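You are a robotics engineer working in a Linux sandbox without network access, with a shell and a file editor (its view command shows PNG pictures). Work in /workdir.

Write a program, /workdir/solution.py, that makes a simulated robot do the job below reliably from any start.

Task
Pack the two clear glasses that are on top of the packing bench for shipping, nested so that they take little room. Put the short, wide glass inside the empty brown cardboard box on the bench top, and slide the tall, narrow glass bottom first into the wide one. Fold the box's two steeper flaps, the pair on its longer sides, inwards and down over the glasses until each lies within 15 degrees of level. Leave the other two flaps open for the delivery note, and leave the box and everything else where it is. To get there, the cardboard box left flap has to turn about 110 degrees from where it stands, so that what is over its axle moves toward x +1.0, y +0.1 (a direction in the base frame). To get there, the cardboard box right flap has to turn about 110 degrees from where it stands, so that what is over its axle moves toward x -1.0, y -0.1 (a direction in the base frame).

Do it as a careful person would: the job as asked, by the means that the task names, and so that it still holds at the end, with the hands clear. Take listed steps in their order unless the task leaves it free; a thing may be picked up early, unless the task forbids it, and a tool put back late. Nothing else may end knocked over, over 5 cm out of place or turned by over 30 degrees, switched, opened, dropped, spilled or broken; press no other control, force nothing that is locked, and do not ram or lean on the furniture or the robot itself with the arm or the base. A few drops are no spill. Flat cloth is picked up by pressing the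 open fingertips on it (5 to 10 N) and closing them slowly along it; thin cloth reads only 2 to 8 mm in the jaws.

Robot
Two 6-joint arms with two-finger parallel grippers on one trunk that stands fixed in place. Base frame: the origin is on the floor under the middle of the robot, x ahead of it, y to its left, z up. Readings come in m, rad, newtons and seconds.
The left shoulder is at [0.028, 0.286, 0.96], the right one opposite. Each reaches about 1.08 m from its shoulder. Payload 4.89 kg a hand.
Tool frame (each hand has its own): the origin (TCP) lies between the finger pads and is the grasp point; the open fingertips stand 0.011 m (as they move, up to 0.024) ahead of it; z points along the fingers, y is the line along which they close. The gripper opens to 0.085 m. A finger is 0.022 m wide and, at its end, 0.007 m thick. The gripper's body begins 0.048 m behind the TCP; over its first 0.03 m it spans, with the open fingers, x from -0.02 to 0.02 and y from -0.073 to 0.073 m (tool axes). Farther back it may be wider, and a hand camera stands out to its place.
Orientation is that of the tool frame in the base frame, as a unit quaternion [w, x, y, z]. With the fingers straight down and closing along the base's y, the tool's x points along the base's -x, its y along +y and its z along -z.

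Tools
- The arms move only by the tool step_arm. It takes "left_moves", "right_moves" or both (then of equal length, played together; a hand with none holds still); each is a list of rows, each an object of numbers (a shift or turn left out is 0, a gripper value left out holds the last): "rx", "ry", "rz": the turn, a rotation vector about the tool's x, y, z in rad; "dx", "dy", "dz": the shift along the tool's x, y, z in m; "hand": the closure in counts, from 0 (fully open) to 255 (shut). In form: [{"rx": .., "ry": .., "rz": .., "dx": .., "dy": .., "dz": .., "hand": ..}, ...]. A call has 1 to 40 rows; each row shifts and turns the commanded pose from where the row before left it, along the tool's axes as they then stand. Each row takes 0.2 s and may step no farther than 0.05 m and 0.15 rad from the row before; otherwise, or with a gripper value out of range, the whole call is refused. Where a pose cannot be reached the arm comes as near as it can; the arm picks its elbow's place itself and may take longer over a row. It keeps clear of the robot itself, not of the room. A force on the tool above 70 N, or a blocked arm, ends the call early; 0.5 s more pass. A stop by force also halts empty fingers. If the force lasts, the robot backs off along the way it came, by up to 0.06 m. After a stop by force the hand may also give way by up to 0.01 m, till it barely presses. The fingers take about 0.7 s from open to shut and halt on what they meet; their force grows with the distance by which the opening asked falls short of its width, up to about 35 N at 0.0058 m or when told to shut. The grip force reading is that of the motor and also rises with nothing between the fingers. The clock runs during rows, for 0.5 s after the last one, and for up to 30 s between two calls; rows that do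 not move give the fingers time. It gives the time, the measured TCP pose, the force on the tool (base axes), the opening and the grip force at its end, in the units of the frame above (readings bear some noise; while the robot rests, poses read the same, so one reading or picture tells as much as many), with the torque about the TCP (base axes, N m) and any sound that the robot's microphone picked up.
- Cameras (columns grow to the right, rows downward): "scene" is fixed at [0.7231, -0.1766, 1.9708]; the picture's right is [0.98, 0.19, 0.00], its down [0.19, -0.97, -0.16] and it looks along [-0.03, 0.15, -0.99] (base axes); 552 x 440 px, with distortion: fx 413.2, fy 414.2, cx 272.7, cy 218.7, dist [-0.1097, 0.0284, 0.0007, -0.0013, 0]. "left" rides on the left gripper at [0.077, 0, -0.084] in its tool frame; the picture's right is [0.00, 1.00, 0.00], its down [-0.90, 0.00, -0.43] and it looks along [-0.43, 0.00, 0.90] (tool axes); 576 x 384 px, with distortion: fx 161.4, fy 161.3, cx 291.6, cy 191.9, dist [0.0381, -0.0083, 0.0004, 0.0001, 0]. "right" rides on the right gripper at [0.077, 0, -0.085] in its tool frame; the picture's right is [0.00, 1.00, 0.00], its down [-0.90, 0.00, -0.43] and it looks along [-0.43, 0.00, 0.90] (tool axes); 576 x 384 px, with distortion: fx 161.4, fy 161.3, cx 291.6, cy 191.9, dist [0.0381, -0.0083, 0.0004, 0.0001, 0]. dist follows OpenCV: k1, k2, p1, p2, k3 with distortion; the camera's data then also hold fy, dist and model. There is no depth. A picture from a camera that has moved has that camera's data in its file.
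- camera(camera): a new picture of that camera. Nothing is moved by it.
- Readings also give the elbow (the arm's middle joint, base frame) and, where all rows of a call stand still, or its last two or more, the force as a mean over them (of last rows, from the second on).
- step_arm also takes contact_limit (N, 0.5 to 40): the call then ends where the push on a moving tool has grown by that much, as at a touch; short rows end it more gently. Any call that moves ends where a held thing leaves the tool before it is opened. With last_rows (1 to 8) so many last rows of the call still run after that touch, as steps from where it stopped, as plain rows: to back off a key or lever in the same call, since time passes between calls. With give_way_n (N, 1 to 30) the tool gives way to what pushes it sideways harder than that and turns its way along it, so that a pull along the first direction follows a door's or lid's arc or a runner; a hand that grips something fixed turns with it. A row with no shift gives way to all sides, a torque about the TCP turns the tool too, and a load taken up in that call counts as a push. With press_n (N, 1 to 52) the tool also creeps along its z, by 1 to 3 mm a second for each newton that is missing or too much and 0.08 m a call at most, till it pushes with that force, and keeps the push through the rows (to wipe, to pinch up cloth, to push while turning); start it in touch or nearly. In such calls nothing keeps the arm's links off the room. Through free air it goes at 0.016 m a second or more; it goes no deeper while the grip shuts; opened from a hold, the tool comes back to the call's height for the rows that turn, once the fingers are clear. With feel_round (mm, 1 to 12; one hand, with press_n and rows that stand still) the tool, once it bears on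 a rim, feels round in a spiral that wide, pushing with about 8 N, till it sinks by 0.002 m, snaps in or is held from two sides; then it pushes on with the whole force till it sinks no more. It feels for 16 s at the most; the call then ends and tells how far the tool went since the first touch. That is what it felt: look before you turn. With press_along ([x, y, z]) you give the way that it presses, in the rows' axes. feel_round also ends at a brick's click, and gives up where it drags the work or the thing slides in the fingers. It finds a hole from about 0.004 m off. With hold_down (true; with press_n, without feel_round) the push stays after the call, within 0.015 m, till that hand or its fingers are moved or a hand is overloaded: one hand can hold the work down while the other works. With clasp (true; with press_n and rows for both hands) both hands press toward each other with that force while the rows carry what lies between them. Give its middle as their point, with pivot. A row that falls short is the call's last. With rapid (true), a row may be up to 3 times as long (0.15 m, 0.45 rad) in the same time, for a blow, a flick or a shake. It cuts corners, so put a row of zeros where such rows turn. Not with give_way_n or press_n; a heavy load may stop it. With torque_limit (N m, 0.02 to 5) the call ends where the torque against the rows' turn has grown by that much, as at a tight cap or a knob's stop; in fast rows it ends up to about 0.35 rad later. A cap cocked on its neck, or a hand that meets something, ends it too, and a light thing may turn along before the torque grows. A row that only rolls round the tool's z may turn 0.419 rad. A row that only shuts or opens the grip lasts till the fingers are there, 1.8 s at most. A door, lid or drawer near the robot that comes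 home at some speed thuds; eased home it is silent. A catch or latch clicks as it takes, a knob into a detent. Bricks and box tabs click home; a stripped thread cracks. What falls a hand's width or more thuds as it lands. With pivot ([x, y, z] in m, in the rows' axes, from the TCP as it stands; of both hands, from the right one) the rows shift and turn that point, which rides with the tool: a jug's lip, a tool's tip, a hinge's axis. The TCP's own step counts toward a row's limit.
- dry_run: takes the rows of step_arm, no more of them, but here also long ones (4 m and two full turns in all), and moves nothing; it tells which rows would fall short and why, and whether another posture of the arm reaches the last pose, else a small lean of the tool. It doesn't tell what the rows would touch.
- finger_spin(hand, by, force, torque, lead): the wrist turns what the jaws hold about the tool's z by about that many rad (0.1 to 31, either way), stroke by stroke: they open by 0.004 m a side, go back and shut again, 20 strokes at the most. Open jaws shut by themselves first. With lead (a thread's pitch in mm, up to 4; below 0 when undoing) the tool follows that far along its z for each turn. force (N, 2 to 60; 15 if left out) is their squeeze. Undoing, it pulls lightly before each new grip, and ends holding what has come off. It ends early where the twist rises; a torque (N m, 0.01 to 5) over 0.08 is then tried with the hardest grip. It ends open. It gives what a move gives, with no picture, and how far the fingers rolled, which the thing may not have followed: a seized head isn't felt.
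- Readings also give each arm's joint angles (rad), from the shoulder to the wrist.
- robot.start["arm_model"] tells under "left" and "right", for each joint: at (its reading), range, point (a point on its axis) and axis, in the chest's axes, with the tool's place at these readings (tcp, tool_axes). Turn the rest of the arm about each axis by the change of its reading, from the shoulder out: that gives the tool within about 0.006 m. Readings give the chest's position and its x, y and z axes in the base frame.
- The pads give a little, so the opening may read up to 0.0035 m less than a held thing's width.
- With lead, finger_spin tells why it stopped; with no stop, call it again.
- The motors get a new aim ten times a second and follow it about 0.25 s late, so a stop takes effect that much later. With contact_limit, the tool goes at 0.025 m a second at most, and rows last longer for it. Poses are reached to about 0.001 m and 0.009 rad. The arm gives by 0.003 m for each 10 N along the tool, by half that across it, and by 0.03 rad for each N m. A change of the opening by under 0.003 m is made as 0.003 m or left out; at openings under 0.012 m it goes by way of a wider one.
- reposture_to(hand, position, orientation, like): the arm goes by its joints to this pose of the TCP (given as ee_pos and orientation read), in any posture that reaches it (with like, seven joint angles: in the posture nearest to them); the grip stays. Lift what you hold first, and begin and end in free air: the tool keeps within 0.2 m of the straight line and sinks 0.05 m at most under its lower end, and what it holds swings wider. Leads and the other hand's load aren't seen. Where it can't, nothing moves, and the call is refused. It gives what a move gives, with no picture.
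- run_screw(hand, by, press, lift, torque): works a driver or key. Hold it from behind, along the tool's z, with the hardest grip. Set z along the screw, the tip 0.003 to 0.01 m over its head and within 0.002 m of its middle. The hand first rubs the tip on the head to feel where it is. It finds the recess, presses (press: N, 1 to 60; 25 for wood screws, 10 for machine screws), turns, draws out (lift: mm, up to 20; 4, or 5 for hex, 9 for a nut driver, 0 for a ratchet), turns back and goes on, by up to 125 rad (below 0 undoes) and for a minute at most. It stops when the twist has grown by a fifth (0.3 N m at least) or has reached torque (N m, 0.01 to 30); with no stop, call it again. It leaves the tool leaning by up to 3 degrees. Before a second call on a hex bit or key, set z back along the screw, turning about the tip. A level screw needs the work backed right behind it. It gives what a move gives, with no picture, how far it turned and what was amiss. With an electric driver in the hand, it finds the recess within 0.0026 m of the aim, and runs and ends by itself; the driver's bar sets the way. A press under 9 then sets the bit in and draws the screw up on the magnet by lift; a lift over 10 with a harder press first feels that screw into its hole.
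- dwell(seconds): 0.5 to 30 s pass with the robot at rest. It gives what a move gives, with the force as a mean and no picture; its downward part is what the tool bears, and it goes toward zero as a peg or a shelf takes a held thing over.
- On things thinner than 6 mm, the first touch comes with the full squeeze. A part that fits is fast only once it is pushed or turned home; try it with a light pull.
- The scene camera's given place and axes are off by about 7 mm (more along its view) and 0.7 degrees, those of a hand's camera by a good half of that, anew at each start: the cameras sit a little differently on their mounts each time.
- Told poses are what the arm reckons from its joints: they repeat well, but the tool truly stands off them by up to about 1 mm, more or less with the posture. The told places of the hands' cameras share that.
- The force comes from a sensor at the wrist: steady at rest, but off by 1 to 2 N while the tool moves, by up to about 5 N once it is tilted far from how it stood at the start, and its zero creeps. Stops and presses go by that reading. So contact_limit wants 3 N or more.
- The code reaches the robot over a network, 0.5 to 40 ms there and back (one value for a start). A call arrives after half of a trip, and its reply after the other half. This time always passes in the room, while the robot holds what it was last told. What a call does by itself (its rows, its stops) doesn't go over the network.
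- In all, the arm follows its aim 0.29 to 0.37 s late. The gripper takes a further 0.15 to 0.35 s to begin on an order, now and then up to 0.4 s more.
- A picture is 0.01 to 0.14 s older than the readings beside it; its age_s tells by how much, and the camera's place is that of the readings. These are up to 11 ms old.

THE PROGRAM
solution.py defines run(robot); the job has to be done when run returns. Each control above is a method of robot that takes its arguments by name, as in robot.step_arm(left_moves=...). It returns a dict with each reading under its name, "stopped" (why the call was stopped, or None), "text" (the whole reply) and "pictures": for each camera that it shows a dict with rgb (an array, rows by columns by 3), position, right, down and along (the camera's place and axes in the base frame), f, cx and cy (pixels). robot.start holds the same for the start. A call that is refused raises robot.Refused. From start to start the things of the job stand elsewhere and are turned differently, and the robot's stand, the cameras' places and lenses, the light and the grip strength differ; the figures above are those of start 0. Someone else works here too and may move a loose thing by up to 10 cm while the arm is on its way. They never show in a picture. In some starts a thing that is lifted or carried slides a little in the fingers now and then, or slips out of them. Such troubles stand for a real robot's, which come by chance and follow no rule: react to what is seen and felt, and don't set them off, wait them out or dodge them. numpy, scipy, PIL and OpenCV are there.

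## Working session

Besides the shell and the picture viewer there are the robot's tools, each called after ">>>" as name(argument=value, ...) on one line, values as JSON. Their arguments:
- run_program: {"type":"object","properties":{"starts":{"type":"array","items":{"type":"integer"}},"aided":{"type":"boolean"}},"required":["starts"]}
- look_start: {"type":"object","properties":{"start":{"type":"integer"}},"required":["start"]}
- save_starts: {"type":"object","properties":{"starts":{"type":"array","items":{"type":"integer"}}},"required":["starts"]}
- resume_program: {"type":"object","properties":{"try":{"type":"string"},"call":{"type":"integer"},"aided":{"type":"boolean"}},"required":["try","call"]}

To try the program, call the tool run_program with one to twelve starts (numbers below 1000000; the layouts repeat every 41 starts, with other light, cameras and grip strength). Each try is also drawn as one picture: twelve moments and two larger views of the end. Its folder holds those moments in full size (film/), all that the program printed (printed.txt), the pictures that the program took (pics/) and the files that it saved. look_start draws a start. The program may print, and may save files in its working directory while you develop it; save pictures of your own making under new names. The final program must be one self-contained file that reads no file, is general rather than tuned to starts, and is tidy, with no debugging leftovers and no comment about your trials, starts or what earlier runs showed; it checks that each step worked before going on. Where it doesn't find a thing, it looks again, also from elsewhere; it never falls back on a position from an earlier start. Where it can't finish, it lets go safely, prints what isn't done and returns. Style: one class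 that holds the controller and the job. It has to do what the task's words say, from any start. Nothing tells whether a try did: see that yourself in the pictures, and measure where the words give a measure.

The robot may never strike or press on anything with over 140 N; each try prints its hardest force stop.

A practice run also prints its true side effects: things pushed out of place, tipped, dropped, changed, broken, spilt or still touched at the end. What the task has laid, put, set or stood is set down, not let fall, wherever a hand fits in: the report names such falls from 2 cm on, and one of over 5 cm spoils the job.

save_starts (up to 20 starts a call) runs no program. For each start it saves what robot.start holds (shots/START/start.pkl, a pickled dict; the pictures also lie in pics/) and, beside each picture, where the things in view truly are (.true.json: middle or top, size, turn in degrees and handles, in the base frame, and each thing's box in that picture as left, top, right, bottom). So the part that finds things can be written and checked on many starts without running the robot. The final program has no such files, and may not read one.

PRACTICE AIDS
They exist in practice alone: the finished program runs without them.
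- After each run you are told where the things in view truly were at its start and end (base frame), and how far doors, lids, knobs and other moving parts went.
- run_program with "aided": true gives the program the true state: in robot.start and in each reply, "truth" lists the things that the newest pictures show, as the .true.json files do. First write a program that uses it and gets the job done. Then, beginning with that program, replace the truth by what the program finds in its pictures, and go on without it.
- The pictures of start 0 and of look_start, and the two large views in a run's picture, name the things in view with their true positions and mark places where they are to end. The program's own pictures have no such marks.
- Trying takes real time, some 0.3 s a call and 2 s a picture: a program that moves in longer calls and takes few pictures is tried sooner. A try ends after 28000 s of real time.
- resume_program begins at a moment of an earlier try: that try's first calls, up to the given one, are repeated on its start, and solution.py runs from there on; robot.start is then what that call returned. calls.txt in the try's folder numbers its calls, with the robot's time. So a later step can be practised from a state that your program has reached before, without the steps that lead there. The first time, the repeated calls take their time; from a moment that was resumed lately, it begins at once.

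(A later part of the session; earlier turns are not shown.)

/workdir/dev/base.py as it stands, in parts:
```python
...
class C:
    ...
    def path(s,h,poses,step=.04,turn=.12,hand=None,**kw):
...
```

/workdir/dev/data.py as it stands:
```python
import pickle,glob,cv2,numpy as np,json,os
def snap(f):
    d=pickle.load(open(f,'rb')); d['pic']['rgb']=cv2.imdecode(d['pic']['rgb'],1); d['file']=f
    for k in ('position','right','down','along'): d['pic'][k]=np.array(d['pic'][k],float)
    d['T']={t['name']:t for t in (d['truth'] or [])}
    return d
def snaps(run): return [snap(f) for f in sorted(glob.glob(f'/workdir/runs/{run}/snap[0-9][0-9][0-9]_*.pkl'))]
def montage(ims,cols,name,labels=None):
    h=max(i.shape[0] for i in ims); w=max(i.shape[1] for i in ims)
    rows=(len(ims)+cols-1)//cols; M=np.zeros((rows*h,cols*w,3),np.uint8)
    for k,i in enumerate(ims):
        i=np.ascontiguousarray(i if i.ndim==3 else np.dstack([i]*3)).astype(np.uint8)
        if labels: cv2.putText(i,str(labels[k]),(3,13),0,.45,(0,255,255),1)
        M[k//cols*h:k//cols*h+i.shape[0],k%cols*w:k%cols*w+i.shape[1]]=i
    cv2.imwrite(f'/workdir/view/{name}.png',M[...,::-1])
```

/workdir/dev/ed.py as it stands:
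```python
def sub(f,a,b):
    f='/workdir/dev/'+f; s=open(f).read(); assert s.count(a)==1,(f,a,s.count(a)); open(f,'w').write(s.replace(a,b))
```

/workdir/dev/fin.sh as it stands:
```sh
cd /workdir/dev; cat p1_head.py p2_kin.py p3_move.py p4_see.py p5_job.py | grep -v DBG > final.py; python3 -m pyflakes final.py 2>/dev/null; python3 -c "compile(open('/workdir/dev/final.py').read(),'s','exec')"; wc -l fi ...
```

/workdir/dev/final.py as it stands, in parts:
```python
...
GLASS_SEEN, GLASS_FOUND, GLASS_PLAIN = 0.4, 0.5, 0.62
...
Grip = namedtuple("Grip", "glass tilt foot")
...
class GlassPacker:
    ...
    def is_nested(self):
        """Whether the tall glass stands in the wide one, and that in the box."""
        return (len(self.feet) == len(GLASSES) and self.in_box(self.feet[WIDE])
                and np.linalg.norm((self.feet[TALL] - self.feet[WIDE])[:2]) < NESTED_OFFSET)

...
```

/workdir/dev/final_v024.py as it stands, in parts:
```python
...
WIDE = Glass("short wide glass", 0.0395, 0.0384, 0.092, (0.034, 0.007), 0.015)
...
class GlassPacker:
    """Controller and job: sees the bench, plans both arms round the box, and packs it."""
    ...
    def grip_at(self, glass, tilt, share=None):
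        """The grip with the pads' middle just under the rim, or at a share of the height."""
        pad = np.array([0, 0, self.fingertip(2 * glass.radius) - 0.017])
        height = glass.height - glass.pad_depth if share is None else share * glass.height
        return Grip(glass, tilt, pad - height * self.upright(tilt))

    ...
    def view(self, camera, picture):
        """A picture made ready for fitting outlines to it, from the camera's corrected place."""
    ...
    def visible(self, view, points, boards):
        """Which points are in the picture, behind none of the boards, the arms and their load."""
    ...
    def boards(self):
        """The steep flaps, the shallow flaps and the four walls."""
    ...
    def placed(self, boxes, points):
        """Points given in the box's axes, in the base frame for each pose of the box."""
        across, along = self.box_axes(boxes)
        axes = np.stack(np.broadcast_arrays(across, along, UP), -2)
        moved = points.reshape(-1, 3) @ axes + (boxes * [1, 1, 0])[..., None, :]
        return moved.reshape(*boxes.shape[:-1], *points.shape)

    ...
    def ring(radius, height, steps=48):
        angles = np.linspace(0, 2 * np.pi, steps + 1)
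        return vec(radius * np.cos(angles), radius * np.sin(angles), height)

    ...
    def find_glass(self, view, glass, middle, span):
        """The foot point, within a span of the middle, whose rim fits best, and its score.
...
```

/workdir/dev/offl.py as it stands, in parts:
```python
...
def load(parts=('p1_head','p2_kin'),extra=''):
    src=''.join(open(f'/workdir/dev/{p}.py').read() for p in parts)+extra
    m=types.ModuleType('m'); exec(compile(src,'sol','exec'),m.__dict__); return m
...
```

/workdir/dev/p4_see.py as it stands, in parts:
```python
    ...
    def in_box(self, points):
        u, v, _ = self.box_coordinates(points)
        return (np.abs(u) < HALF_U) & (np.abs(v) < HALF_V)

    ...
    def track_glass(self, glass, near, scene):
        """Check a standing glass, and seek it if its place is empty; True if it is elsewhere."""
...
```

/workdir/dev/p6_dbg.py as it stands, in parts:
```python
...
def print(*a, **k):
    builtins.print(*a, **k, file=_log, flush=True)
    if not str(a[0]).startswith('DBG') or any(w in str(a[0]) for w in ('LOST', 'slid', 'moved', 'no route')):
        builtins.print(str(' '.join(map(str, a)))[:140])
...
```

```bash
cd /workdir; md5sum solution.py dev/final.py dev/final_v024.py; ls runs | tail -3; grep -v "send\|   box " runs/025_start35/log.txt | cut -c1-170 | sed -n 1,200p
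```

```text
5381012ab36953bdf1b96f40ebdcaf08  solution.py
7d17433604af63ad8b8f7940fb3c3a3c  dev/final.py
7d17433604af63ad8b8f7940fb3c3a3c  dev/final_v024.py
024_start39
024_start40
025_start35
DBG  route right clear [207.5 115.  115. ]
DBG  route left clear [178.5 115.  115. ]
DBG   look 1 scene tour<locate_box
DBG  route right clear [115.   88.1  88.1]
DBG   look 2 right tour<locate_box
DBG  route right clear [ 87.9  85.5 115. ]
DBG   look 3 scene tour<locate_glasses
DBG    glass scene short 0.28 0.72 [ 0.9269 -0.2629  0.82  ]
DBG    glass scene tall  0.28 0.76 [ 0.9173 -0.1471  0.82  ]
DBG    glass scene short 0.28 0.72 [ 0.9269 -0.2629  0.82  ]
DBG transfer short wide glass right tilt -10.0 value 0.0258 pick 0.0244 relay [ 0.72 -0.25  0.82]
DBG  route right clear [114.9  17.7  17.7]
DBG   look 4 right glance<travel
DBG   look 5 scene glance<travel
DBG    glass scene tall  0.02 0.74 [ 0.9185 -0.1473  0.82  ]
DBG    glass right short 0.02 0.73 [ 0.9236 -0.2707  0.82  ]
DBG   look 6 right measure<pack
DBG    glass right short 0.02 0.08 [ 0.909  -0.2871  0.82  ]
DBG   look 7 right measure<pack
DBG    glass right short 0.02 0.07 [ 0.9121 -0.2731  0.82  ]
DBG   look 8 right measure<pack
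DBG   look 9 scene measure<pack
DBG    glass right short 0.02 0.08 [ 0.9124 -0.2664  0.82  ]
DBG    glass scene short 0.12 0.52 [ 0.8413 -0.2575  0.82  ]
DBG glass moved short wide glass scene [ 0.924 -0.271  0.82 ] [ 0.841 -0.258  0.82 ]
DBG transfer short wide glass left tilt 45.0 value 0.0183 pick 0.022 relay None
DBG  route right clear [ 68.4  68.4 115. ]
DBG  route left clear [115.   17.4  17.4]
DBG   look 10 left glance<travel
DBG   look 11 scene glance<travel
DBG    glass left tall  0.02 0.7 [ 0.9133 -0.1536  0.82  ]
DBG    glass left short 0.02 0.66 [ 0.8355 -0.2646  0.82  ]
DBG   look 12 left measure<pack
DBG    glass left short 0.02 0.85 [ 0.8353 -0.2643  0.82  ]
DBG   look 13 left take<pack
DBG    held 0.65 [-0.7  1.8  0.4] False
DBG  destination 0.0183 [ 0.024  0.041 -0.167]
DBG  route left clear [35.  23.7 23.7]
DBG   look 14 left glance<travel
DBG   look 15 scene glance<travel
DBG    glass scene tall  0.02 0.76 [ 0.9172 -0.147   0.82  ]
DBG    held 0.68 [ 0.7  3.8 -0.8] 0.34
DBG slid short wide glass [ 1.4  2.  -1.2]
DBG  destination 0.0201 [ 0.016  0.05  -0.167]
DBG  route left clear [70.3 27.1 27.1]
DBG   look 16 left glance<travel
DBG   look 17 scene glance<travel
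DBG    glass scene tall  0.02 0.76 [ 0.9174 -0.147   0.82  ]
DBG    held 0.69 [-0.6  1.8  0.5] 0.0
DBG   look 18 left glance<put
DBG   look 19 scene glance<put
DBG    glass scene tall  0.02 0.76 [ 0.9173 -0.1471  0.82  ]
DBG    held 0.61 [-1.   2.1  0.8] 0.02
DBG  touch at 0.002022331381134168
DBG   look 20 left measure<put
DBG    glass left short 0.02 0.6 [0.7329 0.2464 0.826 ]
DBG transfer tall narrow glass right tilt -10.0 value 0.0257 pick 0.0307 relay [ 0.75 -0.16  0.82]
DBG  route left clear [ 19.2  19.2 115. ]
DBG  route right clear [115.1  26.6  26.6]
DBG   look 21 right glance<travel
DBG   look 22 scene glance<travel
DBG    glass right tall  0.02 0.84 [ 0.9163 -0.1527  0.82  ]
DBG    glass scene short 0.02 0.61 [0.7345 0.2496 0.826 ]
DBG   look 23 right measure<pack
DBG    glass right tall  0.02 0.87 [ 0.915 -0.153  0.82 ]
DBG   look 24 right take<pack
DBG    held 0.55 [-0.6 -0.4  1.3] False
DBG  relay spot [ 0.75 -0.16  0.82] [0.0413]
DBG  route right clear [35. 35. 35.]
DBG   look 25 right glance<travel
DBG   look 26 scene glance<travel
DBG    glass scene short 0.02 0.61 [0.7345 0.2495 0.826 ]
DBG    held 0.53 [ 0.5 12.2 -1.2] 0.48
DBG slid tall narrow glass [ 1.1 12.7 -2.6]
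DBG  relay spot [ 0.75 -0.16  0.82] [0.0417]
DBG  route right clear [45.6 35.  35. ]
DBG   look 27 right glance<travel
DBG   look 28 scene glance<travel
DBG    glass scene short 0.02 0.61 [0.7345 0.2494 0.826 ]
DBG    held 0.53 [-0.6 -0.3  1.5] 0.0
DBG   look 29 right glance<put
DBG   look 30 scene glance<put
DBG    glass scene short 0.02 0.6 [0.7346 0.2495 0.826 ]
DBG    held 0.58 [-1.   0.2  2. ] 0.01
DBG  touch at 0.0002207578444476388
DBG   look 31 right measure<put
DBG    glass right tall  0.02 0.85 [ 0.7501 -0.159   0.82  ]
DBG transfer tall narrow glass left tilt 15.0 value 0.0242 pick 0.0242 relay None
DBG  route right clear [ 38.5  38.5 115. ]
DBG  route left clear [115.   26.3  26.3]
DBG   look 32 left glance<travel
DBG   look 33 scene glance<travel
DBG    glass scene short 0.02 0.6 [0.7359 0.25   0.826 ]
DBG    glass left tall  0.02 0.75 [ 0.7498 -0.1598  0.82  ]
DBG   look 34 left measure<pack
DBG    glass left tall  0.02 0.86 [ 0.7497 -0.1602  0.82  ]
DBG   look 35 left take<pack
DBG    held 0.65 [0.8 0.7 0.1] False
DBG  destination 0.0242 [ 0.014  0.049 -0.155]
DBG  route left clear [35. 17. 17.]
DBG LOST tall narrow glass [ 0.6762902  -0.10063774  0.97737951]
DBG   look 36 left measure<note_slip
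DBG    glass left tall  0.02 0.47 [ 0.7052 -0.1175  0.82  ]
DBG transfer tall narrow glass left tilt 15.0 value 0.0242 pick 0.0254 relay None
DBG  route left clear [134.8  26.2  26.2]
DBG   look 37 left glance<travel
DBG   look 38 scene glance<travel
DBG    glass scene short 0.02 0.6 [0.736  0.2501 0.826 ]
DBG    glass left tall  0.02 0.77 [ 0.7075 -0.1164  0.82  ]
DBG   look 39 left measure<pack
DBG    glass left tall  0.02 0.82 [ 0.707  -0.1161  0.82  ]
DBG   look 40 left take<pack
DBG    held 0.63 [-0.2  1.1  0.1] False
DBG  destination 0.0242 [ 0.014  0.049 -0.155]
DBG  route left clear [35. 17. 17.]
DBG   look 41 left glance<travel
DBG   look 42 scene glance<travel
DBG    glass left short 0.02 0.55 [0.7335 0.2497 0.826 ]
DBG    held 0.63 [-3.7  8.1 -2.4] 0.32
DBG slid tall narrow glass [-3.5  7.  -2.5]
DBG  destination 0.0235 [ 0.014  0.049 -0.155]
DBG  route left clear [53.3 17.  17. ]
DBG   look 43 left glance<travel
DBG   look 44 scene glance<travel
DBG    glass left short 0.02 0.55 [0.7315 0.2503 0.826 ]
DBG    held 0.63 [-0.2  1.1  0.1] -0.0
DBG   look 45 left glance<put
DBG   look 46 scene glance<put
DBG    glass scene short 0.02 0.53 [0.735 0.25  0.826]
DBG    held 0.55 [-0.3  1.1 -0.2] 0.0
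DBG  touch at 0.0011474162560631829
DBG   look 47 left measure<put
DBG    glass left tall  0.02 0.62 [0.734  0.2455 0.838 ]
DBG fold -1 left {'right': np.float64(0.0344), 'left': np.float64(0.0328)}
DBG  route left clear [19.3 12.5 12.5]
DBG   look 48 left glance<travel
DBG   look 49 scene glance<travel
DBG   look 50 left fold<run
DBG   look 51 scene fold<run
DBG flaps {-1: np.float64(-87.0), 1: np.float64(25.0)}
DBG fold 1 left {'right': np.float64(0.0075), 'left': np.float64(0.0333)}
DBG  route left clear [50.2 12.5 12.5]
DBG   look 52 left glance<travel
DBG   look 53 scene glance<travel
DBG   look 54 left fold<run
DBG   look 55 scene fold<run
DBG flaps {-1: np.float64(-87.0), 1: np.float64(-86.0)}
DBG  route left clear [ 48.3  48.3 115. ]
Done: the glasses are nested in the box and both steep flaps lie level.
```

```bash
cd /workdir/dev; cat > rp35.py <<'E'
"""Replay the glances of a saved final-build run from its pictures."""
import sys,importlib.util,types
from data import *
from scipy.spatial.transform import Rotation as R
spec=importlib.util.spec_from_file_location('S',sys.argv[1] if len(sys.argv)>1 else '/workdir/dev/final_v024.py'); S=importlib.util.module_from_spec(spec); spec.loader.exec_module(S)
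run='/workdir/runs/024_start35/pics/'
def pic(n,c):
    d=json.load(open(f'{run}{n:03d}_{c}.json')); d['rgb']=cv2.imread(f'{run}{n:03d}_{c}.png')[...,::-1].copy()
    for k in ('position','right','down','along'): d[k]=np.array(d[k],float)
    return d
# given mount, from a debug snapshot of the same start
sn=[s for s in snaps('025_start35') if s['name']=='left'][3]
w,x,y,z=sn['state']['left_orientation']; A=R.from_quat([x,y,z,w]).as_matrix(); P=np.array(sn['state']['left_ee_pos'])
C=np.stack([sn['pic'][k] for k in ('right','down','along')],1)
MA=A.T@C; MP=A.T@(sn['pic']['position']-P)
last=snaps('025_start35')[-1]
def pose(d):
    C=np.stack([d[k] for k in ('right','down','along')],1); A=R.from_matrix(C@MA.T).as_matrix(); return d['position']-A@MP,A
class Rb: start=last['state']
J=S.GlassPacker(Rb); J.state=dict(last['state']); J.box=last['est']['box']; J.mount=dict(last['est']['mount']); J.scene_shift=last['est']['shift']; J.aim=dict(last['aim']); J.boxed={S.WIDE}
J.calibrate=lambda v:None
def at(n,gap):
    d=pic(n,'left'); P,A=pose(d); q=R.from_matrix(A).as_quat()
    J.state['left_ee_pos']=P; J.state['left_orientation']=[q[3],*q[:3]]; J.state['left_finger_gap']=gap; J.aim['left']=(P,A)
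    return J.view('left',d),np.arccos(-A[2,2])
if __name__=='__main__':
  for m,gl in ((64,(105,108,110,113,117,120)),(143,(156,158,161,163,166,170,173)),(198,(210,214,217,219,222,226,229)),(252,(262,264,267))):
    J.held=None; v,t=at(m,.085); foot,sc=J.find_glass(v,S.WIDE,np.array([.76,.235,.826]),(.06,.06)); print('measure',m,foot.round(4),round(sc,2))
    for n in gl:
        v,t=at(n,.063); J.held=J.grip_at(S.TALL,t); scn=J.view('scene',pic(n+1,'scene'))
        rim=foot+J.ring(S.WIDE.rim,S.WIDE.height); boards=J.placed(J.box,J.boards())
        P,A=J.aim['left']; hf=P+A@J.held.foot
        out=f'  {n} tilt {np.degrees(t):.0f} heldfoot-wide {((hf-foot)*1e3).round()}'
        for w in (v,scn):
            f,s=J.find_glass(w,S.WIDE,foot,(.02,.02)); f2,s2=J.find_glass(w,S.WIDE,foot,(.12,.12))
            out+=f' | {w.camera} vis {J.visible(w,rim,boards).mean():.2f} {s:.2f} {((f-foot)*1e3).round()[:2]} wide {s2:.2f} {((f2-foot)*1e3).round()[:2]}'
        print(out)
E
python3 rp35.py
```

```text
measure 64 [0.7804 0.2126 0.826 ] 0.59
  105 tilt 19 heldfoot-wide [ 10. -66. 269.] | left vis 1.00 0.65 [1. 1.] wide 0.65 [1. 1.] | scene vis 0.39 0.35 [-2. -0.] wide 0.36 [-108.  -16.]
  108 tilt 10 heldfoot-wide [ -0.  -0. 110.] | left vis 0.53 0.39 [-2. -1.] wide 0.39 [-2. -1.] | scene vis 0.61 0.43 [  3. -23.] wide 0.44 [  3. -23.]
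  110 tilt 10 heldfoot-wide [ -0.  -0. 110.] | left vis 0.53 0.39 [-2. -1.] wide 0.39 [-2. -1.] | scene vis 0.61 0.45 [  3. -23.] wide 0.45 [  3. -23.]
  113 tilt 10 heldfoot-wide [  4. -26. 109.] | left vis 0.67 0.44 [1. 1.] wide 0.44 [1. 1.] | scene vis 0.14 0.42 [  3. -26.] wide 0.42 [  3. -26.]
  117 tilt 10 heldfoot-wide [  4. -26. 109.] | left vis 0.67 0.43 [1. 1.] wide 0.43 [1. 1.] | scene vis 0.14 0.42 [  3. -26.] wide 0.42 [  3. -26.]
  120 tilt 10 heldfoot-wide [  4. -26. 109.] | left vis 0.67 0.44 [1. 1.] wide 0.44 [1. 1.] | scene vis 0.14 0.42 [  4. -26.] wide 0.42 [  4. -26.]
measure 143 [0.7805 0.2125 0.826 ] 0.58
  156 tilt 8 heldfoot-wide [-46. -23. 260.] | left vis 1.00 0.54 [1. 1.] wide 0.54 [1. 1.] | scene vis 1.00 0.59 [0. 0.] wide 0.59 [0. 0.]
  158 tilt 8 heldfoot-wide [-46. -23. 260.] | left vis 1.00 0.54 [1. 1.] wide 0.54 [1. 1.] | scene vis 1.00 0.59 [0. 0.] wide 0.59 [0. 0.]
  161 tilt 8 heldfoot-wide [  0.  -0. 113.] | left vis 0.55 0.37 [ 2. -2.] wide 0.37 [ 2. -2.] | scene vis 0.63 0.43 [  2. -22.] wide 0.43 [  2. -22.]
  163 tilt 8 heldfoot-wide [  0.  -0. 114.] | left vis 0.53 0.36 [-3. -1.] wide 0.36 [-3. -1.] | scene vis 0.63 0.44 [  2. -22.] wide 0.44 [  2. -22.]
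  166 tilt 8 heldfoot-wide [  3. -24. 114.] | left vis 0.67 0.44 [1. 2.] wide 0.44 [1. 2.] | scene vis 0.24 0.42 [  4. -25.] wide 0.42 [  4. -25.]
  170 tilt 8 heldfoot-wide [  2. -25. 113.] | left vis 0.67 0.44 [1. 1.] wide 0.44 [1. 1.] | scene vis 0.22 0.43 [  4. -25.] wide 0.43 [  4. -25.]
  173 tilt 8 heldfoot-wide [  4. -25. 113.] | left vis 0.69 0.44 [1. 1.] wide 0.44 [1. 1.] | scene vis 0.22 0.46 [  4. -25.] wide 0.46 [  4. -25.]
measure 198 [0.7808 0.2135 0.826 ] 0.59Traceback (most recent call last):
  File "/workdir/dev/rp35.py", line 30, in <module>
    v,t=at(n,.063); J.held=J.grip_at(S.TALL,t); scn=J.view('scene',pic(n+1,'scene'))
                                                                   ~~~^^^^^^^^^^^^^
  File "/workdir/dev/rp35.py", line 8, in pic
    d=json.load(open(f'{run}{n:03d}_{c}.json')); d['rgb']=cv2.imread(f'{run}{n:03d}_{c}.png')[...,::-1].copy()
                ~~~~^^^^^^^^^^^^^^^^^^^^^^^^^^
FileNotFoundError: [Errno 2] No such file or directory: '/workdir/runs/024_start35/pics/211_scene.json'
```

```bash
cd /workdir; for f in runs/0{1[5-9],2[0-5]}_*/log.txt; do grep -B1 "glass moved" $f | grep -v '^--' | paste - - | sed "s#^#$(basename $(dirname $f)) #" ; done | sed 's/DBG *//g' | cut -c1-200; sed -n 408,436p dev/p4_see.py
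```

```text
015_start17 glass right short 0.12 0.69 [ 0.9434 -0.0347  0.82  ]	glass moved short wide glass right [0.974 0.024 0.82 ] [ 0.943 -0.035  0.82 ]
016_start44 glass scene short 0.12 0.55 [ 0.9105 -0.2343  0.82  ]	glass moved short wide glass scene [ 0.865 -0.168  0.82 ] [ 0.911 -0.234  0.82 ]
016_start51 glass scene tall  0.12 0.78 [ 0.8659 -0.2472  0.82  ]	glass moved tall narrow glass scene [ 0.779 -0.28   0.82 ] [ 0.866 -0.247  0.82 ]
016_start54 glass right tall  0.02 0.53 [ 0.9489 -0.3813  0.82  ]	glass moved tall narrow glass right [ 0.959 -0.379  0.82 ] [ 0.949 -0.381  0.82 ]
016_start54 glass scene short 0.12 0.51 [ 0.7867 -0.1033  0.82  ]	glass moved short wide glass scene [ 0.75 -0.16  0.82] [ 0.787 -0.103  0.82 ]
017_start98 glass right short 0.12 0.6 [ 1.004  -0.3259  0.82  ]	glass moved short wide glass right [ 0.985 -0.256  0.82 ] [ 1.004 -0.326  0.82 ]
021_start20 glass right tall  0.02 0.53 [ 0.6784 -0.1558  0.82  ]	glass moved tall narrow glass right [ 0.676 -0.145  0.82 ] [ 0.678 -0.156  0.82 ]
021_start24 glass right short 0.02 0.86 [ 0.9884 -0.3168  0.82  ]	glass moved short wide glass right [ 0.999 -0.311  0.82 ] [ 0.988 -0.317  0.82 ]
021_start27 glass left short 0.12 0.87 [ 0.6987 -0.1613  0.82  ]	glass moved short wide glass left [ 0.661 -0.201  0.82 ] [ 0.699 -0.161  0.82 ]
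021_start28 glass right short 0.02 0.78 [ 0.8443 -0.2805  0.82  ]	glass moved short wide glass right [ 0.854 -0.283  0.82 ] [ 0.844 -0.281  0.82 ]
021_start28 glass scene short 0.12 0.67 [ 0.7664 -0.3294  0.82  ]	glass moved short wide glass scene [ 0.69 -0.28  0.82] [ 0.766 -0.329  0.82 ]
023_start67 glass left short 0.12 0.65 [ 0.6858 -0.3084  0.82  ]	glass moved short wide glass left [ 0.689 -0.25   0.82 ] [ 0.686 -0.308  0.82 ]
023_start85 glass right tall  0.12 0.63 [ 0.6632 -0.392   0.82  ]	glass moved tall narrow glass right [ 0.651 -0.323  0.82 ] [ 0.663 -0.392  0.82 ]
023_start89 glass scene tall  0.12 0.56 [ 0.9871 -0.3669  0.82  ]	glass moved tall narrow glass scene [ 0.921 -0.351  0.82 ] [ 0.987 -0.367  0.82 ]
025_start35 glass scene short 0.12 0.52 [ 0.8413 -0.2575  0.82  ]	glass moved short wide glass scene [ 0.924 -0.271  0.82 ] [ 0.841 -0.258  0.82 ]
                    self.forget(glass)
                self.box = box
                return True
        return False

    def track_glass(self, glass, near, scene):
        """Check a standing glass, and seek it if its place is empty; True if it is elsewhere."""
        known = self.feet[glass]
        rim = known + self.ring(glass.rim, glass.height)
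        boards = self.placed(self.box, self.boards())
        looks = [(view, 0.02, GLASS_SEEN) for view in (near, scene)
                 if self.visible(view, rim, boards).mean() > 0.6]
        if looks:
            looks += [(view, 0.12, GLASS_FOUND) for view in (scene, near)]
        for view, span, wanted in looks:
            foot, score = self.find_glass(view, glass, known, (span, span))
            if score < wanted:
                continue
            elsewhere = np.linalg.norm((foot - known)[:2]) > (0.01 if view is near else 0.014)
            if elsewhere or (view is near and glass not in self.measured):
                if elsewhere: print('DBG glass moved', glass.name, view.camera, known.round(3), foot.round(3))  # DBG
                self.feet[glass] = foot
                self.measured.discard(glass)
            return elsewhere
        return False

    def track_held(self, view):
        """Follow the held glass if it has slid or turned in the fingers; True if it has."""
        pose = self.fit_held(view)
```

```bash
cd /workdir; for f in runs/0{1[5-9],2[0-5]}_*/log.txt; do grep -H "LOST" $f; done | cut -c1-160; du -sh runs; df -h /workdir | tail -1
```

```text
runs/016_start44/log.txt:DBG LOST short wide glass [ 0.86511434 -0.16751808  0.86904885]
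runs/016_start45/log.txt:DBG LOST tall narrow glass [ 0.87580175 -0.28488775  0.86377471]
runs/016_start45/log.txt:DBG LOST sight tall narrow glass
runs/016_start47/log.txt:DBG LOST tall narrow glass [ 0.71074372 -0.23192697  0.86332815]
runs/016_start47/log.txt:DBG LOST sight tall narrow glass
runs/016_start51/log.txt:DBG LOST tall narrow glass [ 0.899636   -0.20071661  0.86308901]
runs/016_start51/log.txt:DBG LOST sight tall narrow glass
runs/016_start54/log.txt:DBG LOST tall narrow glass [ 0.95128302 -0.38177988  0.86293119]
runs/016_start54/log.txt:DBG LOST sight tall narrow glass
runs/017_start86/log.txt:DBG LOST short wide glass [ 0.93113659 -0.13050216  0.86821482]
runs/017_start98/log.txt:DBG LOST short wide glass [ 0.98455595 -0.25621573  0.86758512]
runs/021_start29/log.txt:DBG LOST touch 0.03865624006333379
runs/021_start29/log.txt:DBG LOST tall narrow glass [0.73637493 0.10289713 0.93634103]
runs/025_start35/log.txt:DBG LOST tall narrow glass [ 0.6762902  -0.10063774  0.97737951]
3.0G	runs
/dev/vda        252G  4.9G   77G   6% /
```

```bash
cd /workdir/dev; cat > /tmp/e1.py <<'E'
import sys; sys.path.insert(0,'/workdir/dev')
from ed import sub
sub('/workdir/dev/p4_see.py','''        """Check a standing glass, and seek it if its place is empty; True if it is elsewhere."""
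''','''        """Check a standing glass, and seek it if its place is empty; True if it is elsewhere.

        A faint match may confirm the known place, but only a clear one may change it.
        """
''')
sub('/workdir/dev/p4_see.py','''        looks = [(view, 0.02, GLASS_SEEN) for view in (near, scene)
                 if self.visible(view, rim, boards).mean() > 0.6]
        if looks:
            looks += [(view, 0.12, GLASS_FOUND) for view in (scene, near)]
        for view, span, wanted in looks:
            foot, score = self.find_glass(view, glass, known, (span, span))
            if score < wanted:
                continue
            elsewhere = np.linalg.norm((foot - known)[:2]) > (0.01 if view is near else 0.014)
''','''        looks = [(view, 0.02) for view in (near, scene)
                 if self.visible(view, rim, boards).mean() > 0.6]
        if looks:
            looks += [(scene, 0.12), (near, 0.12)]
        for view, span in looks:
            foot, score = self.find_glass(view, glass, known, (span, span))
            elsewhere = np.linalg.norm((foot - known)[:2]) > (0.01 if view is near else 0.014)
            if score < (GLASS_FOUND if elsewhere else GLASS_SEEN):
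                continue
''')
E
python3 /tmp/e1.py; sh fin.sh; diff final_v024.py final.py
cat > inbox.py <<'E'
"""All logged looks at the wide glass in the box: offsets and scores of the best matches."""
import sys,importlib.util
from data import *
spec=importlib.util.spec_from_file_location('S','/workdir/dev/final.py'); S=importlib.util.module_from_spec(spec); spec.loader.exec_module(S)
G={g.name:g for g in S.GLASSES}; rows=[]
for r in sorted(glob.glob('/workdir/runs/01[5-9]_*')+glob.glob('/workdir/runs/02[0-35]_*')):
    SS=snaps(os.path.basename(r))
    for a,b in zip(SS,SS[1:]):
        if not(a['tag'].startswith('glance') and a['name']!='scene' and b['name']=='scene'): continue
        e=a['est']; f=e['feet'].get(S.WIDE.name)
        if f is None or f[2]<.825: continue
        class Rb: start=a['state']
        J=S.GlassPacker(Rb); J.box=e['box']; J.mount=dict(e['mount']); J.scene_shift=e['shift']; J.aim=dict(a['aim']); J.boxed={S.WIDE}; J.flaps=dict(e['flaps'])
        J.feet={G[k]:v for k,v in e['feet'].items()}; J.calibrate=lambda v:None
        if J.is_nested(): continue
        if a['held']: J.held=S.Grip(G[a['held'][0]],*a['held'][1:])
        near,scn=J.view(a['name'],a['pic']),J.view('scene',b['pic'])
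        rim=f+J.ring(S.WIDE.rim,S.WIDE.height); boards=J.placed(J.box,J.boards())
        row=[os.path.basename(r),os.path.basename(a['file'])[4:7],a['tag']]
        for w in (near,scn):
            row.append(J.visible(w,rim,boards).mean())
            for span in (.02,.12):
                p,s=J.find_glass(w,S.WIDE,f,(span,span)); row+=[s,np.linalg.norm(p-f)*1e3]
        rows.append(row)
pickle.dump(rows,open('/tmp/inbox.pkl','wb')); print(len(rows))
E
timeout 570 python3 inbox.py
```

```text
1292 final.py
188Traceback (most recent call last):
  File "/tmp/e1.py", line 3, in <module>
    sub('/workdir/dev/p4_see.py','''        """Check a standing glass, and seek it if its place is empty; True if it is elsewhere."""
    ~~~^^^^^^^^^^^^^^^^^^^^^^^^^^^^^^^^^^^^^^^^^^^^^^^^^^^^^^^^^^^^^^^^^^^^^^^^^^^^^^^^^^^^^^^^^^^^^^^^^^^^^^^^^^^^^^^^^^^^^^^^^^^^^^
    ''','''        """Check a standing glass, and seek it if its place is empty; True if it is elsewhere.
    ^^^^^^^^^^^^^^^^^^^^^^^^^^^^^^^^^^^^^^^^^^^^^^^^^^^^^^^^^^^^^^^^^^^^^^^^^^^^^^^^^^^^^^^^^^^^^^^^^^^^^
    ...<2 lines>...
            """
            ^^^
    ''')
    ^^^^
  File "/workdir/dev/ed.py", line 2, in sub
    f='/workdir/dev/'+f; s=open(f).read(); assert s.count(a)==1,(f,a,s.count(a)); open(f,'w').write(s.replace(a,b))
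                           ~~~~^^^
FileNotFoundError: [Errno 2] No such file or directory: '/workdir/dev//workdir/dev/p4_see.py'
```

```bash
cd /workdir/dev; sed -i "s#/workdir/dev/p4_see.py#p4_see.py#" /tmp/e1.py; python3 /tmp/e1.py; sh fin.sh; diff final_v024.py final.py
python3 - <<'E'
import pickle,numpy as np
R=pickle.load(open('/tmp/inbox.pkl','rb'))
print('cols: vis, score.02, off, score.12, off  (near | scene)')
for r in R:
    n,s=r[3:8],r[8:13]
    odd=(n[1]>.33 and n[2]>10) or (n[3]>.38 and n[4]>10) or (s[1]>.33 and s[2]>14) or (s[3]>.38 and s[4]>14)
    if odd: print(*r[:3],np.round(n,2),np.round(s,2))
A=np.array([r[3:] for r in R])
for nm,o in (('near',0),('scene',5)):
    v=A[:,o]>.6; print(nm,'visible',v.sum(),'score pct',np.percentile(A[v,o+1],[0,5,25,50,95]).round(2),'offset pct',np.percentile(A[v,o+2],[50,90,99,100]).round(1))
E
```

```text
1295 final.py
1013c1013,1016
<         """Check a standing glass, and seek it if its place is empty; True if it is elsewhere."""
---
>         """Check a standing glass, and seek it if its place is empty; True if it is elsewhere.
> 
>         A faint match may confirm the known place, but only a clear one may change it.
>         """
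1017c1020
<         looks = [(view, 0.02, GLASS_SEEN) for view in (near, scene)
---
>         looks = [(view, 0.02) for view in (near, scene)
1020,1021c1023,1024
<             looks += [(view, 0.12, GLASS_FOUND) for view in (scene, near)]
<         for view, span, wanted in looks:
---
>             looks += [(scene, 0.12), (near, 0.12)]
>         for view, span in looks:
1023,1024d1025
<             if score < wanted:
<                 continue
1025a1027,1028
>             if score < (GLASS_FOUND if elsewhere else GLASS_SEEN):
>                 continue
cols: vis, score.02, off, score.12, off  (near | scene)
015_start17 034 glance<put [0.55 0.3  6.23 0.3  6.23] [ 0.45  0.58 19.32  0.58 19.14]
015_start17 036 glance<travel [0.53 0.29 6.   0.29 6.  ] [ 0.45  0.58 19.14  0.58 19.32]
015_start17 038 glance<put [0.53 0.38 5.53 0.38 5.53] [ 0.53  0.47 17.38  0.47 17.35]
016_start42 038 glance<put [ 0.33  0.38 12.63  0.38 12.63] [0.29 0.4  6.1  0.4  6.05]
016_start45 049 glance<put [ 0.    0.4  29.24  0.4  29.18] [1.   0.58 2.6  0.58 2.61]
016_start54 066 glance<travel [1.   0.58 2.66 0.58 2.66] [ 0.    0.35 29.22  0.35 29.14]
016_start54 068 glance<put [0.49 0.42 2.12 0.42 2.13] [ 0.65  0.36 26.15  0.36 26.16]
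017_start100 017 glance<travel [ 0.53  0.3  27.36  0.37 37.18] [ 0.73  0.4  24.18  0.4  24.26]
017_start100 019 glance<put [0.53 0.38 2.49 0.38 2.49] [ 0.57  0.35 23.43  0.35 23.47]
017_start101 019 glance<put [0.43 0.49 4.88 0.49 4.88] [2.0000e-02 2.4000e-01 1.3320e+01 4.0000e-01 1.0356e+02]
017_start90 030 glance<travel [0.   0.44 5.2  0.44 5.25] [ 0.    0.53 17.21  0.53 17.13]
017_start93 021 glance<put [0.47 0.4  3.15 0.4  3.15] [ 0.37  0.44 17.15  0.44 17.23]
017_start95 036 glance<put [ 0.    0.23 25.28  0.45 58.12] [1.   0.52 8.69 0.52 8.68]
017_start95 047 glance<put [0.45 0.3  0.93 0.3  0.95] [ 0.41  0.39 19.85  0.39 19.83]
017_start96 017 glance<travel [ 0.    0.39 18.92  0.39 18.92] [1.   0.6  5.51 0.6  5.45]
021_start20 034 glance<put [0.51 0.43 1.68 0.43 1.68] [ 0.41  0.45 15.87  0.45 15.87]
021_start22 019 glance<put [0.55 0.36 0.95 0.36 0.92] [ 0.53  0.36 14.29  0.36 14.16]
021_start23 026 glance<travel [0.69 0.29 2.84 0.29 2.85] [  0.     0.19  31.91   0.39 104.75]
021_start23 028 glance<put [0.   0.4  3.43 0.4  3.5 ] [ 0.12  0.38 12.69  0.4  66.06]
021_start27 034 glance<put [0.45 0.42 1.89 0.42 1.91] [ 0.63  0.37  2.08  0.38 64.57]
023_start52 019 glance<travel [1.   0.65 0.85 0.65 0.91] [ 0.16  0.45 28.6   0.45 28.62]
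023_start52 021 glance<travel [1.   0.65 1.34 0.65 1.28] [ 0.16  0.45 28.68  0.45 28.6 ]
023_start56 018 glance<travel [ 0.    0.23 33.84  0.4  84.82] [1.   0.63 3.71 0.63 3.7 ]
023_start61 030 glance<travel [0.86 0.47 9.68 0.47 9.68] [ 0.47  0.49 25.67  0.49 25.61]
023_start61 032 glance<travel [0.76 0.48 9.84 0.48 9.97] [ 0.47  0.48 25.38  0.48 25.32]
023_start61 034 glance<put [0.49 0.44 3.14 0.44 3.13] [ 0.57  0.48 22.93  0.48 22.94]
023_start89 025 glance<put [0.49 0.4  2.64 0.4  2.64] [ 0.61  0.39 30.49  0.4  24.31]
near visible 37 score pct [0.29 0.37 0.47 0.55 0.62] offset pct [2.6 6.4 9.8 9.8]
scene visible 126 score pct [0.25 0.37 0.52 0.56 0.66] offset pct [ 3.3  6.8 25.7 30.5]
```

```bash
cd /workdir/dev; cat > /tmp/e2.py <<'E'
import sys; sys.path.insert(0,'/workdir/dev')
from ed import sub
sub('p4_see.py','''        A faint match may confirm the known place, but only a clear one may change it.
''','''        Only a clear match may change the known place, and in the box only a hand's camera.
''')
sub('p4_see.py','''        looks = [(view, 0.02) for view in (near, scene)
                 if self.visible(view, rim, boards).mean() > 0.6]
        if looks:
            looks += [(scene, 0.12), (near, 0.12)]
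''','''        views = [near] if self.in_box(known) else [near, scene]
        looks = [(view, 0.02) for view in views if self.visible(view, rim, boards).mean() > 0.6]
        if looks:
            looks += [(view, 0.12) for view in reversed(views)]
''')
sub('p4_see.py','''            elsewhere = np.linalg.norm((foot - known)[:2]) > (0.01 if view is near else 0.014)
''','''            refines = view is near and glass not in self.measured
            elsewhere = np.linalg.norm((foot - known)[:2]) > (0.01 if refines else 0.014)
''')
sub('p4_see.py','''            if elsewhere or (view is near and glass not in self.measured):
''','''            if elsewhere or refines:
''')
E
python3 /tmp/e2.py; sh fin.sh; sed -n '/def track_glass/,/return False/p' final.py
cat > cmp.py <<'E'
"""Old and new track_glass on all logged pairs of views."""
import sys,importlib.util
from data import *
def load(p):
    spec=importlib.util.spec_from_file_location('S',p); S=importlib.util.module_from_spec(spec); spec.loader.exec_module(S); return S
V=[load('/workdir/dev/final_v024.py'),load('/workdir/dev/final.py')]; n=0
for r in sorted(glob.glob('/workdir/runs/01[5-9]_*')+glob.glob('/workdir/runs/02[0-35]_*'))[int(sys.argv[1])::2]:
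    SS=snaps(os.path.basename(r))
    for a,b in zip(SS,SS[1:]):
        if not(a['tag'].split('<')[0] in('glance','measure') and a['tag']==b['tag'] and a['name']!='scene' and b['name']=='scene'): continue
        e=a['est']; views=None
        for name,f in e['feet'].items():
            res=[]
            for S in V:
                G={g.name:g for g in S.GLASSES}
                class Rb: start=a['state']
                J=S.GlassPacker(Rb); J.box=e['box']; J.mount=dict(e['mount']); J.scene_shift=e['shift']; J.aim=dict(a['aim']); J.flaps=dict(e['flaps'])
                J.feet={G[k]:v for k,v in e['feet'].items()}; J.calibrate=lambda v:None
                J.boxed={g for g,v in J.feet.items() if v[2]>.825}; J.measured=set(J.boxed)
                if J.is_nested(): break
                if a['held']: J.held=S.Grip(G[a['held'][0]],*a['held'][1:])
                views=views or (J.view(a['name'],a['pic']),J.view('scene',b['pic']))
                res.append((bool(J.track_glass(G[name],*views)),((J.feet[G[name]]-f)*1e3).round().tolist()))
            n+=bool(res)
            if res and (res[0][0] or res[1][0]): print(os.path.basename(r),os.path.basename(a['file'])[4:7],a['tag'],name[:5],'box' if f[2]>.825 else 'bench','old',res[0],'new',res[1],flush=True)
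print('checks',n)
E
(OMP_NUM_THREADS=1 timeout 560 python3 cmp.py 0 > /tmp/c0 2>&1 &  OMP_NUM_THREADS=1 timeout 560 python3 cmp.py 1 > /tmp/c1 2>&1; wait); cat /tmp/c0 /tmp/c1
```

```text
1296 final.py
    def track_glass(self, glass, near, scene):
        """Check a standing glass, and seek it if its place is empty; True if it is elsewhere.

        Only a clear match may change the known place, and in the box only a hand's camera.
        """
        known = self.feet[glass]
        rim = known + self.ring(glass.rim, glass.height)
        boards = self.placed(self.box, self.boards())
        views = [near] if self.in_box(known) else [near, scene]
        looks = [(view, 0.02) for view in views if self.visible(view, rim, boards).mean() > 0.6]
        if looks:
            looks += [(view, 0.12) for view in reversed(views)]
        for view, span in looks:
            foot, score = self.find_glass(view, glass, known, (span, span))
            refines = view is near and glass not in self.measured
            elsewhere = np.linalg.norm((foot - known)[:2]) > (0.01 if refines else 0.014)
            if score < (GLASS_FOUND if elsewhere else GLASS_SEEN):
                continue
            if elsewhere or refines:
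                self.feet[glass] = foot
                self.measured.discard(glass)
            return elsewhere
        return False
016_start51 033 measure<pack tall  bench old (True, [87.0, 33.0, 0.0]) new (True, [87.0, 33.0, 0.0])
021_start27 008 measure<pack short bench old (True, [37.0, 40.0, 0.0]) new (True, [37.0, 40.0, 0.0])
023_start89 017 measure<pack tall  bench old (True, [66.0, -16.0, 0.0]) new (True, [66.0, -16.0, 0.0])
checks 246
015_start17 008 measure<pack short bench old (True, [-31.0, -59.0, 0.0]) new (True, [-31.0, -59.0, 0.0])
016_start44 013 measure<pack short bench old (True, [46.0, -66.0, 0.0]) new (True, [46.0, -66.0, 0.0])
016_start54 004 glance<travel tall  bench old (True, [-10.0, -3.0, 0.0]) new (True, [-10.0, -3.0, 0.0])
016_start54 019 measure<pack short bench old (True, [36.0, 56.0, 0.0]) new (True, [36.0, 56.0, 0.0])
017_start98 013 measure<pack short bench old (True, [19.0, -70.0, 0.0]) new (True, [19.0, -70.0, 0.0])
021_start20 004 glance<travel tall  bench old (True, [3.0, -11.0, 0.0]) new (True, [3.0, -11.0, 0.0])
021_start24 004 glance<travel short bench old (True, [-11.0, -6.0, 0.0]) new (True, [-11.0, -6.0, 0.0])
021_start28 004 glance<travel short bench old (True, [-10.0, 2.0, 0.0]) new (True, [-10.0, 2.0, 0.0])
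021_start28 019 measure<pack short bench old (True, [77.0, -49.0, 0.0]) new (True, [77.0, -49.0, 0.0])
023_start67 017 measure<pack short bench old (True, [-3.0, -58.0, 0.0]) new (True, [-3.0, -58.0, 0.0])
023_start85 019 measure<pack tall  bench old (True, [12.0, -69.0, 0.0]) new (True, [12.0, -69.0, 0.0])
025_start35 008 measure<pack short bench old (True, [-82.0, 13.0, 0.0]) new (True, [-82.0, 13.0, 0.0])
checks 320
```

```bash
cd /workdir/dev; cat > /tmp/t35.py <<'E'
import sys; sys.path.insert(0,'/workdir/dev')
from rp35 import *
foot=np.array([0.7804,0.2126,0.826])
for n in (105,108,156,161):
    v,t=at(n,.063); J.held=J.grip_at(S.TALL,t); J.feet={S.WIDE:foot}; J.measured={S.WIDE}
    print(n,J.track_glass(S.WIDE,v,J.view('scene',pic(n+1,'scene'))),((J.feet[S.WIDE]-foot)*1e3).round())
E
echo old; python3 /tmp/t35.py /workdir/dev/final_v024.py; echo new; python3 /tmp/t35.py /workdir/dev/final.py
```

```text
old
105 False [0. 0. 0.]
108 True [  3. -23.   0.]
156 False [0. 0. 0.]
161 True [  2. -22.   0.]
new
105 False [0. 0. 0.]
108 False [0. 0. 0.]
156 False [0. 0. 0.]
161 False [0. 0. 0.]
```

```bash
cd /workdir; cp dev/final.py solution.py; md5sum solution.py; grep -c "DBG\|pickle\|open(" solution.py; awk 'length>100' solution.py | wc -l; ls runs | sed 's/.*start//' | sort -n | uniq | tr '\n' ' '; ls shots | sort -n | tr '\n' ' '
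```

```text
70b9c03d948880943bb9f5d00cfda220  solution.py
0
0
0 1 2 3 4 5 6 7 8 9 10 11 12 13 14 15 16 17 18 19 20 21 22 23 24 25 26 27 28 29 30 31 32 33 34 35 36 37 38 39 40 41 42 43 44 45 46 47 48 49 50 51 52 53 54 56 57 59 60 61 62 67 70 85 86 88 89 90 92 93 95 96 98 100 101 0 1 2 3 4 5 6 7 8 9 10 11 12 13 14 15 16 17 18 19 
```

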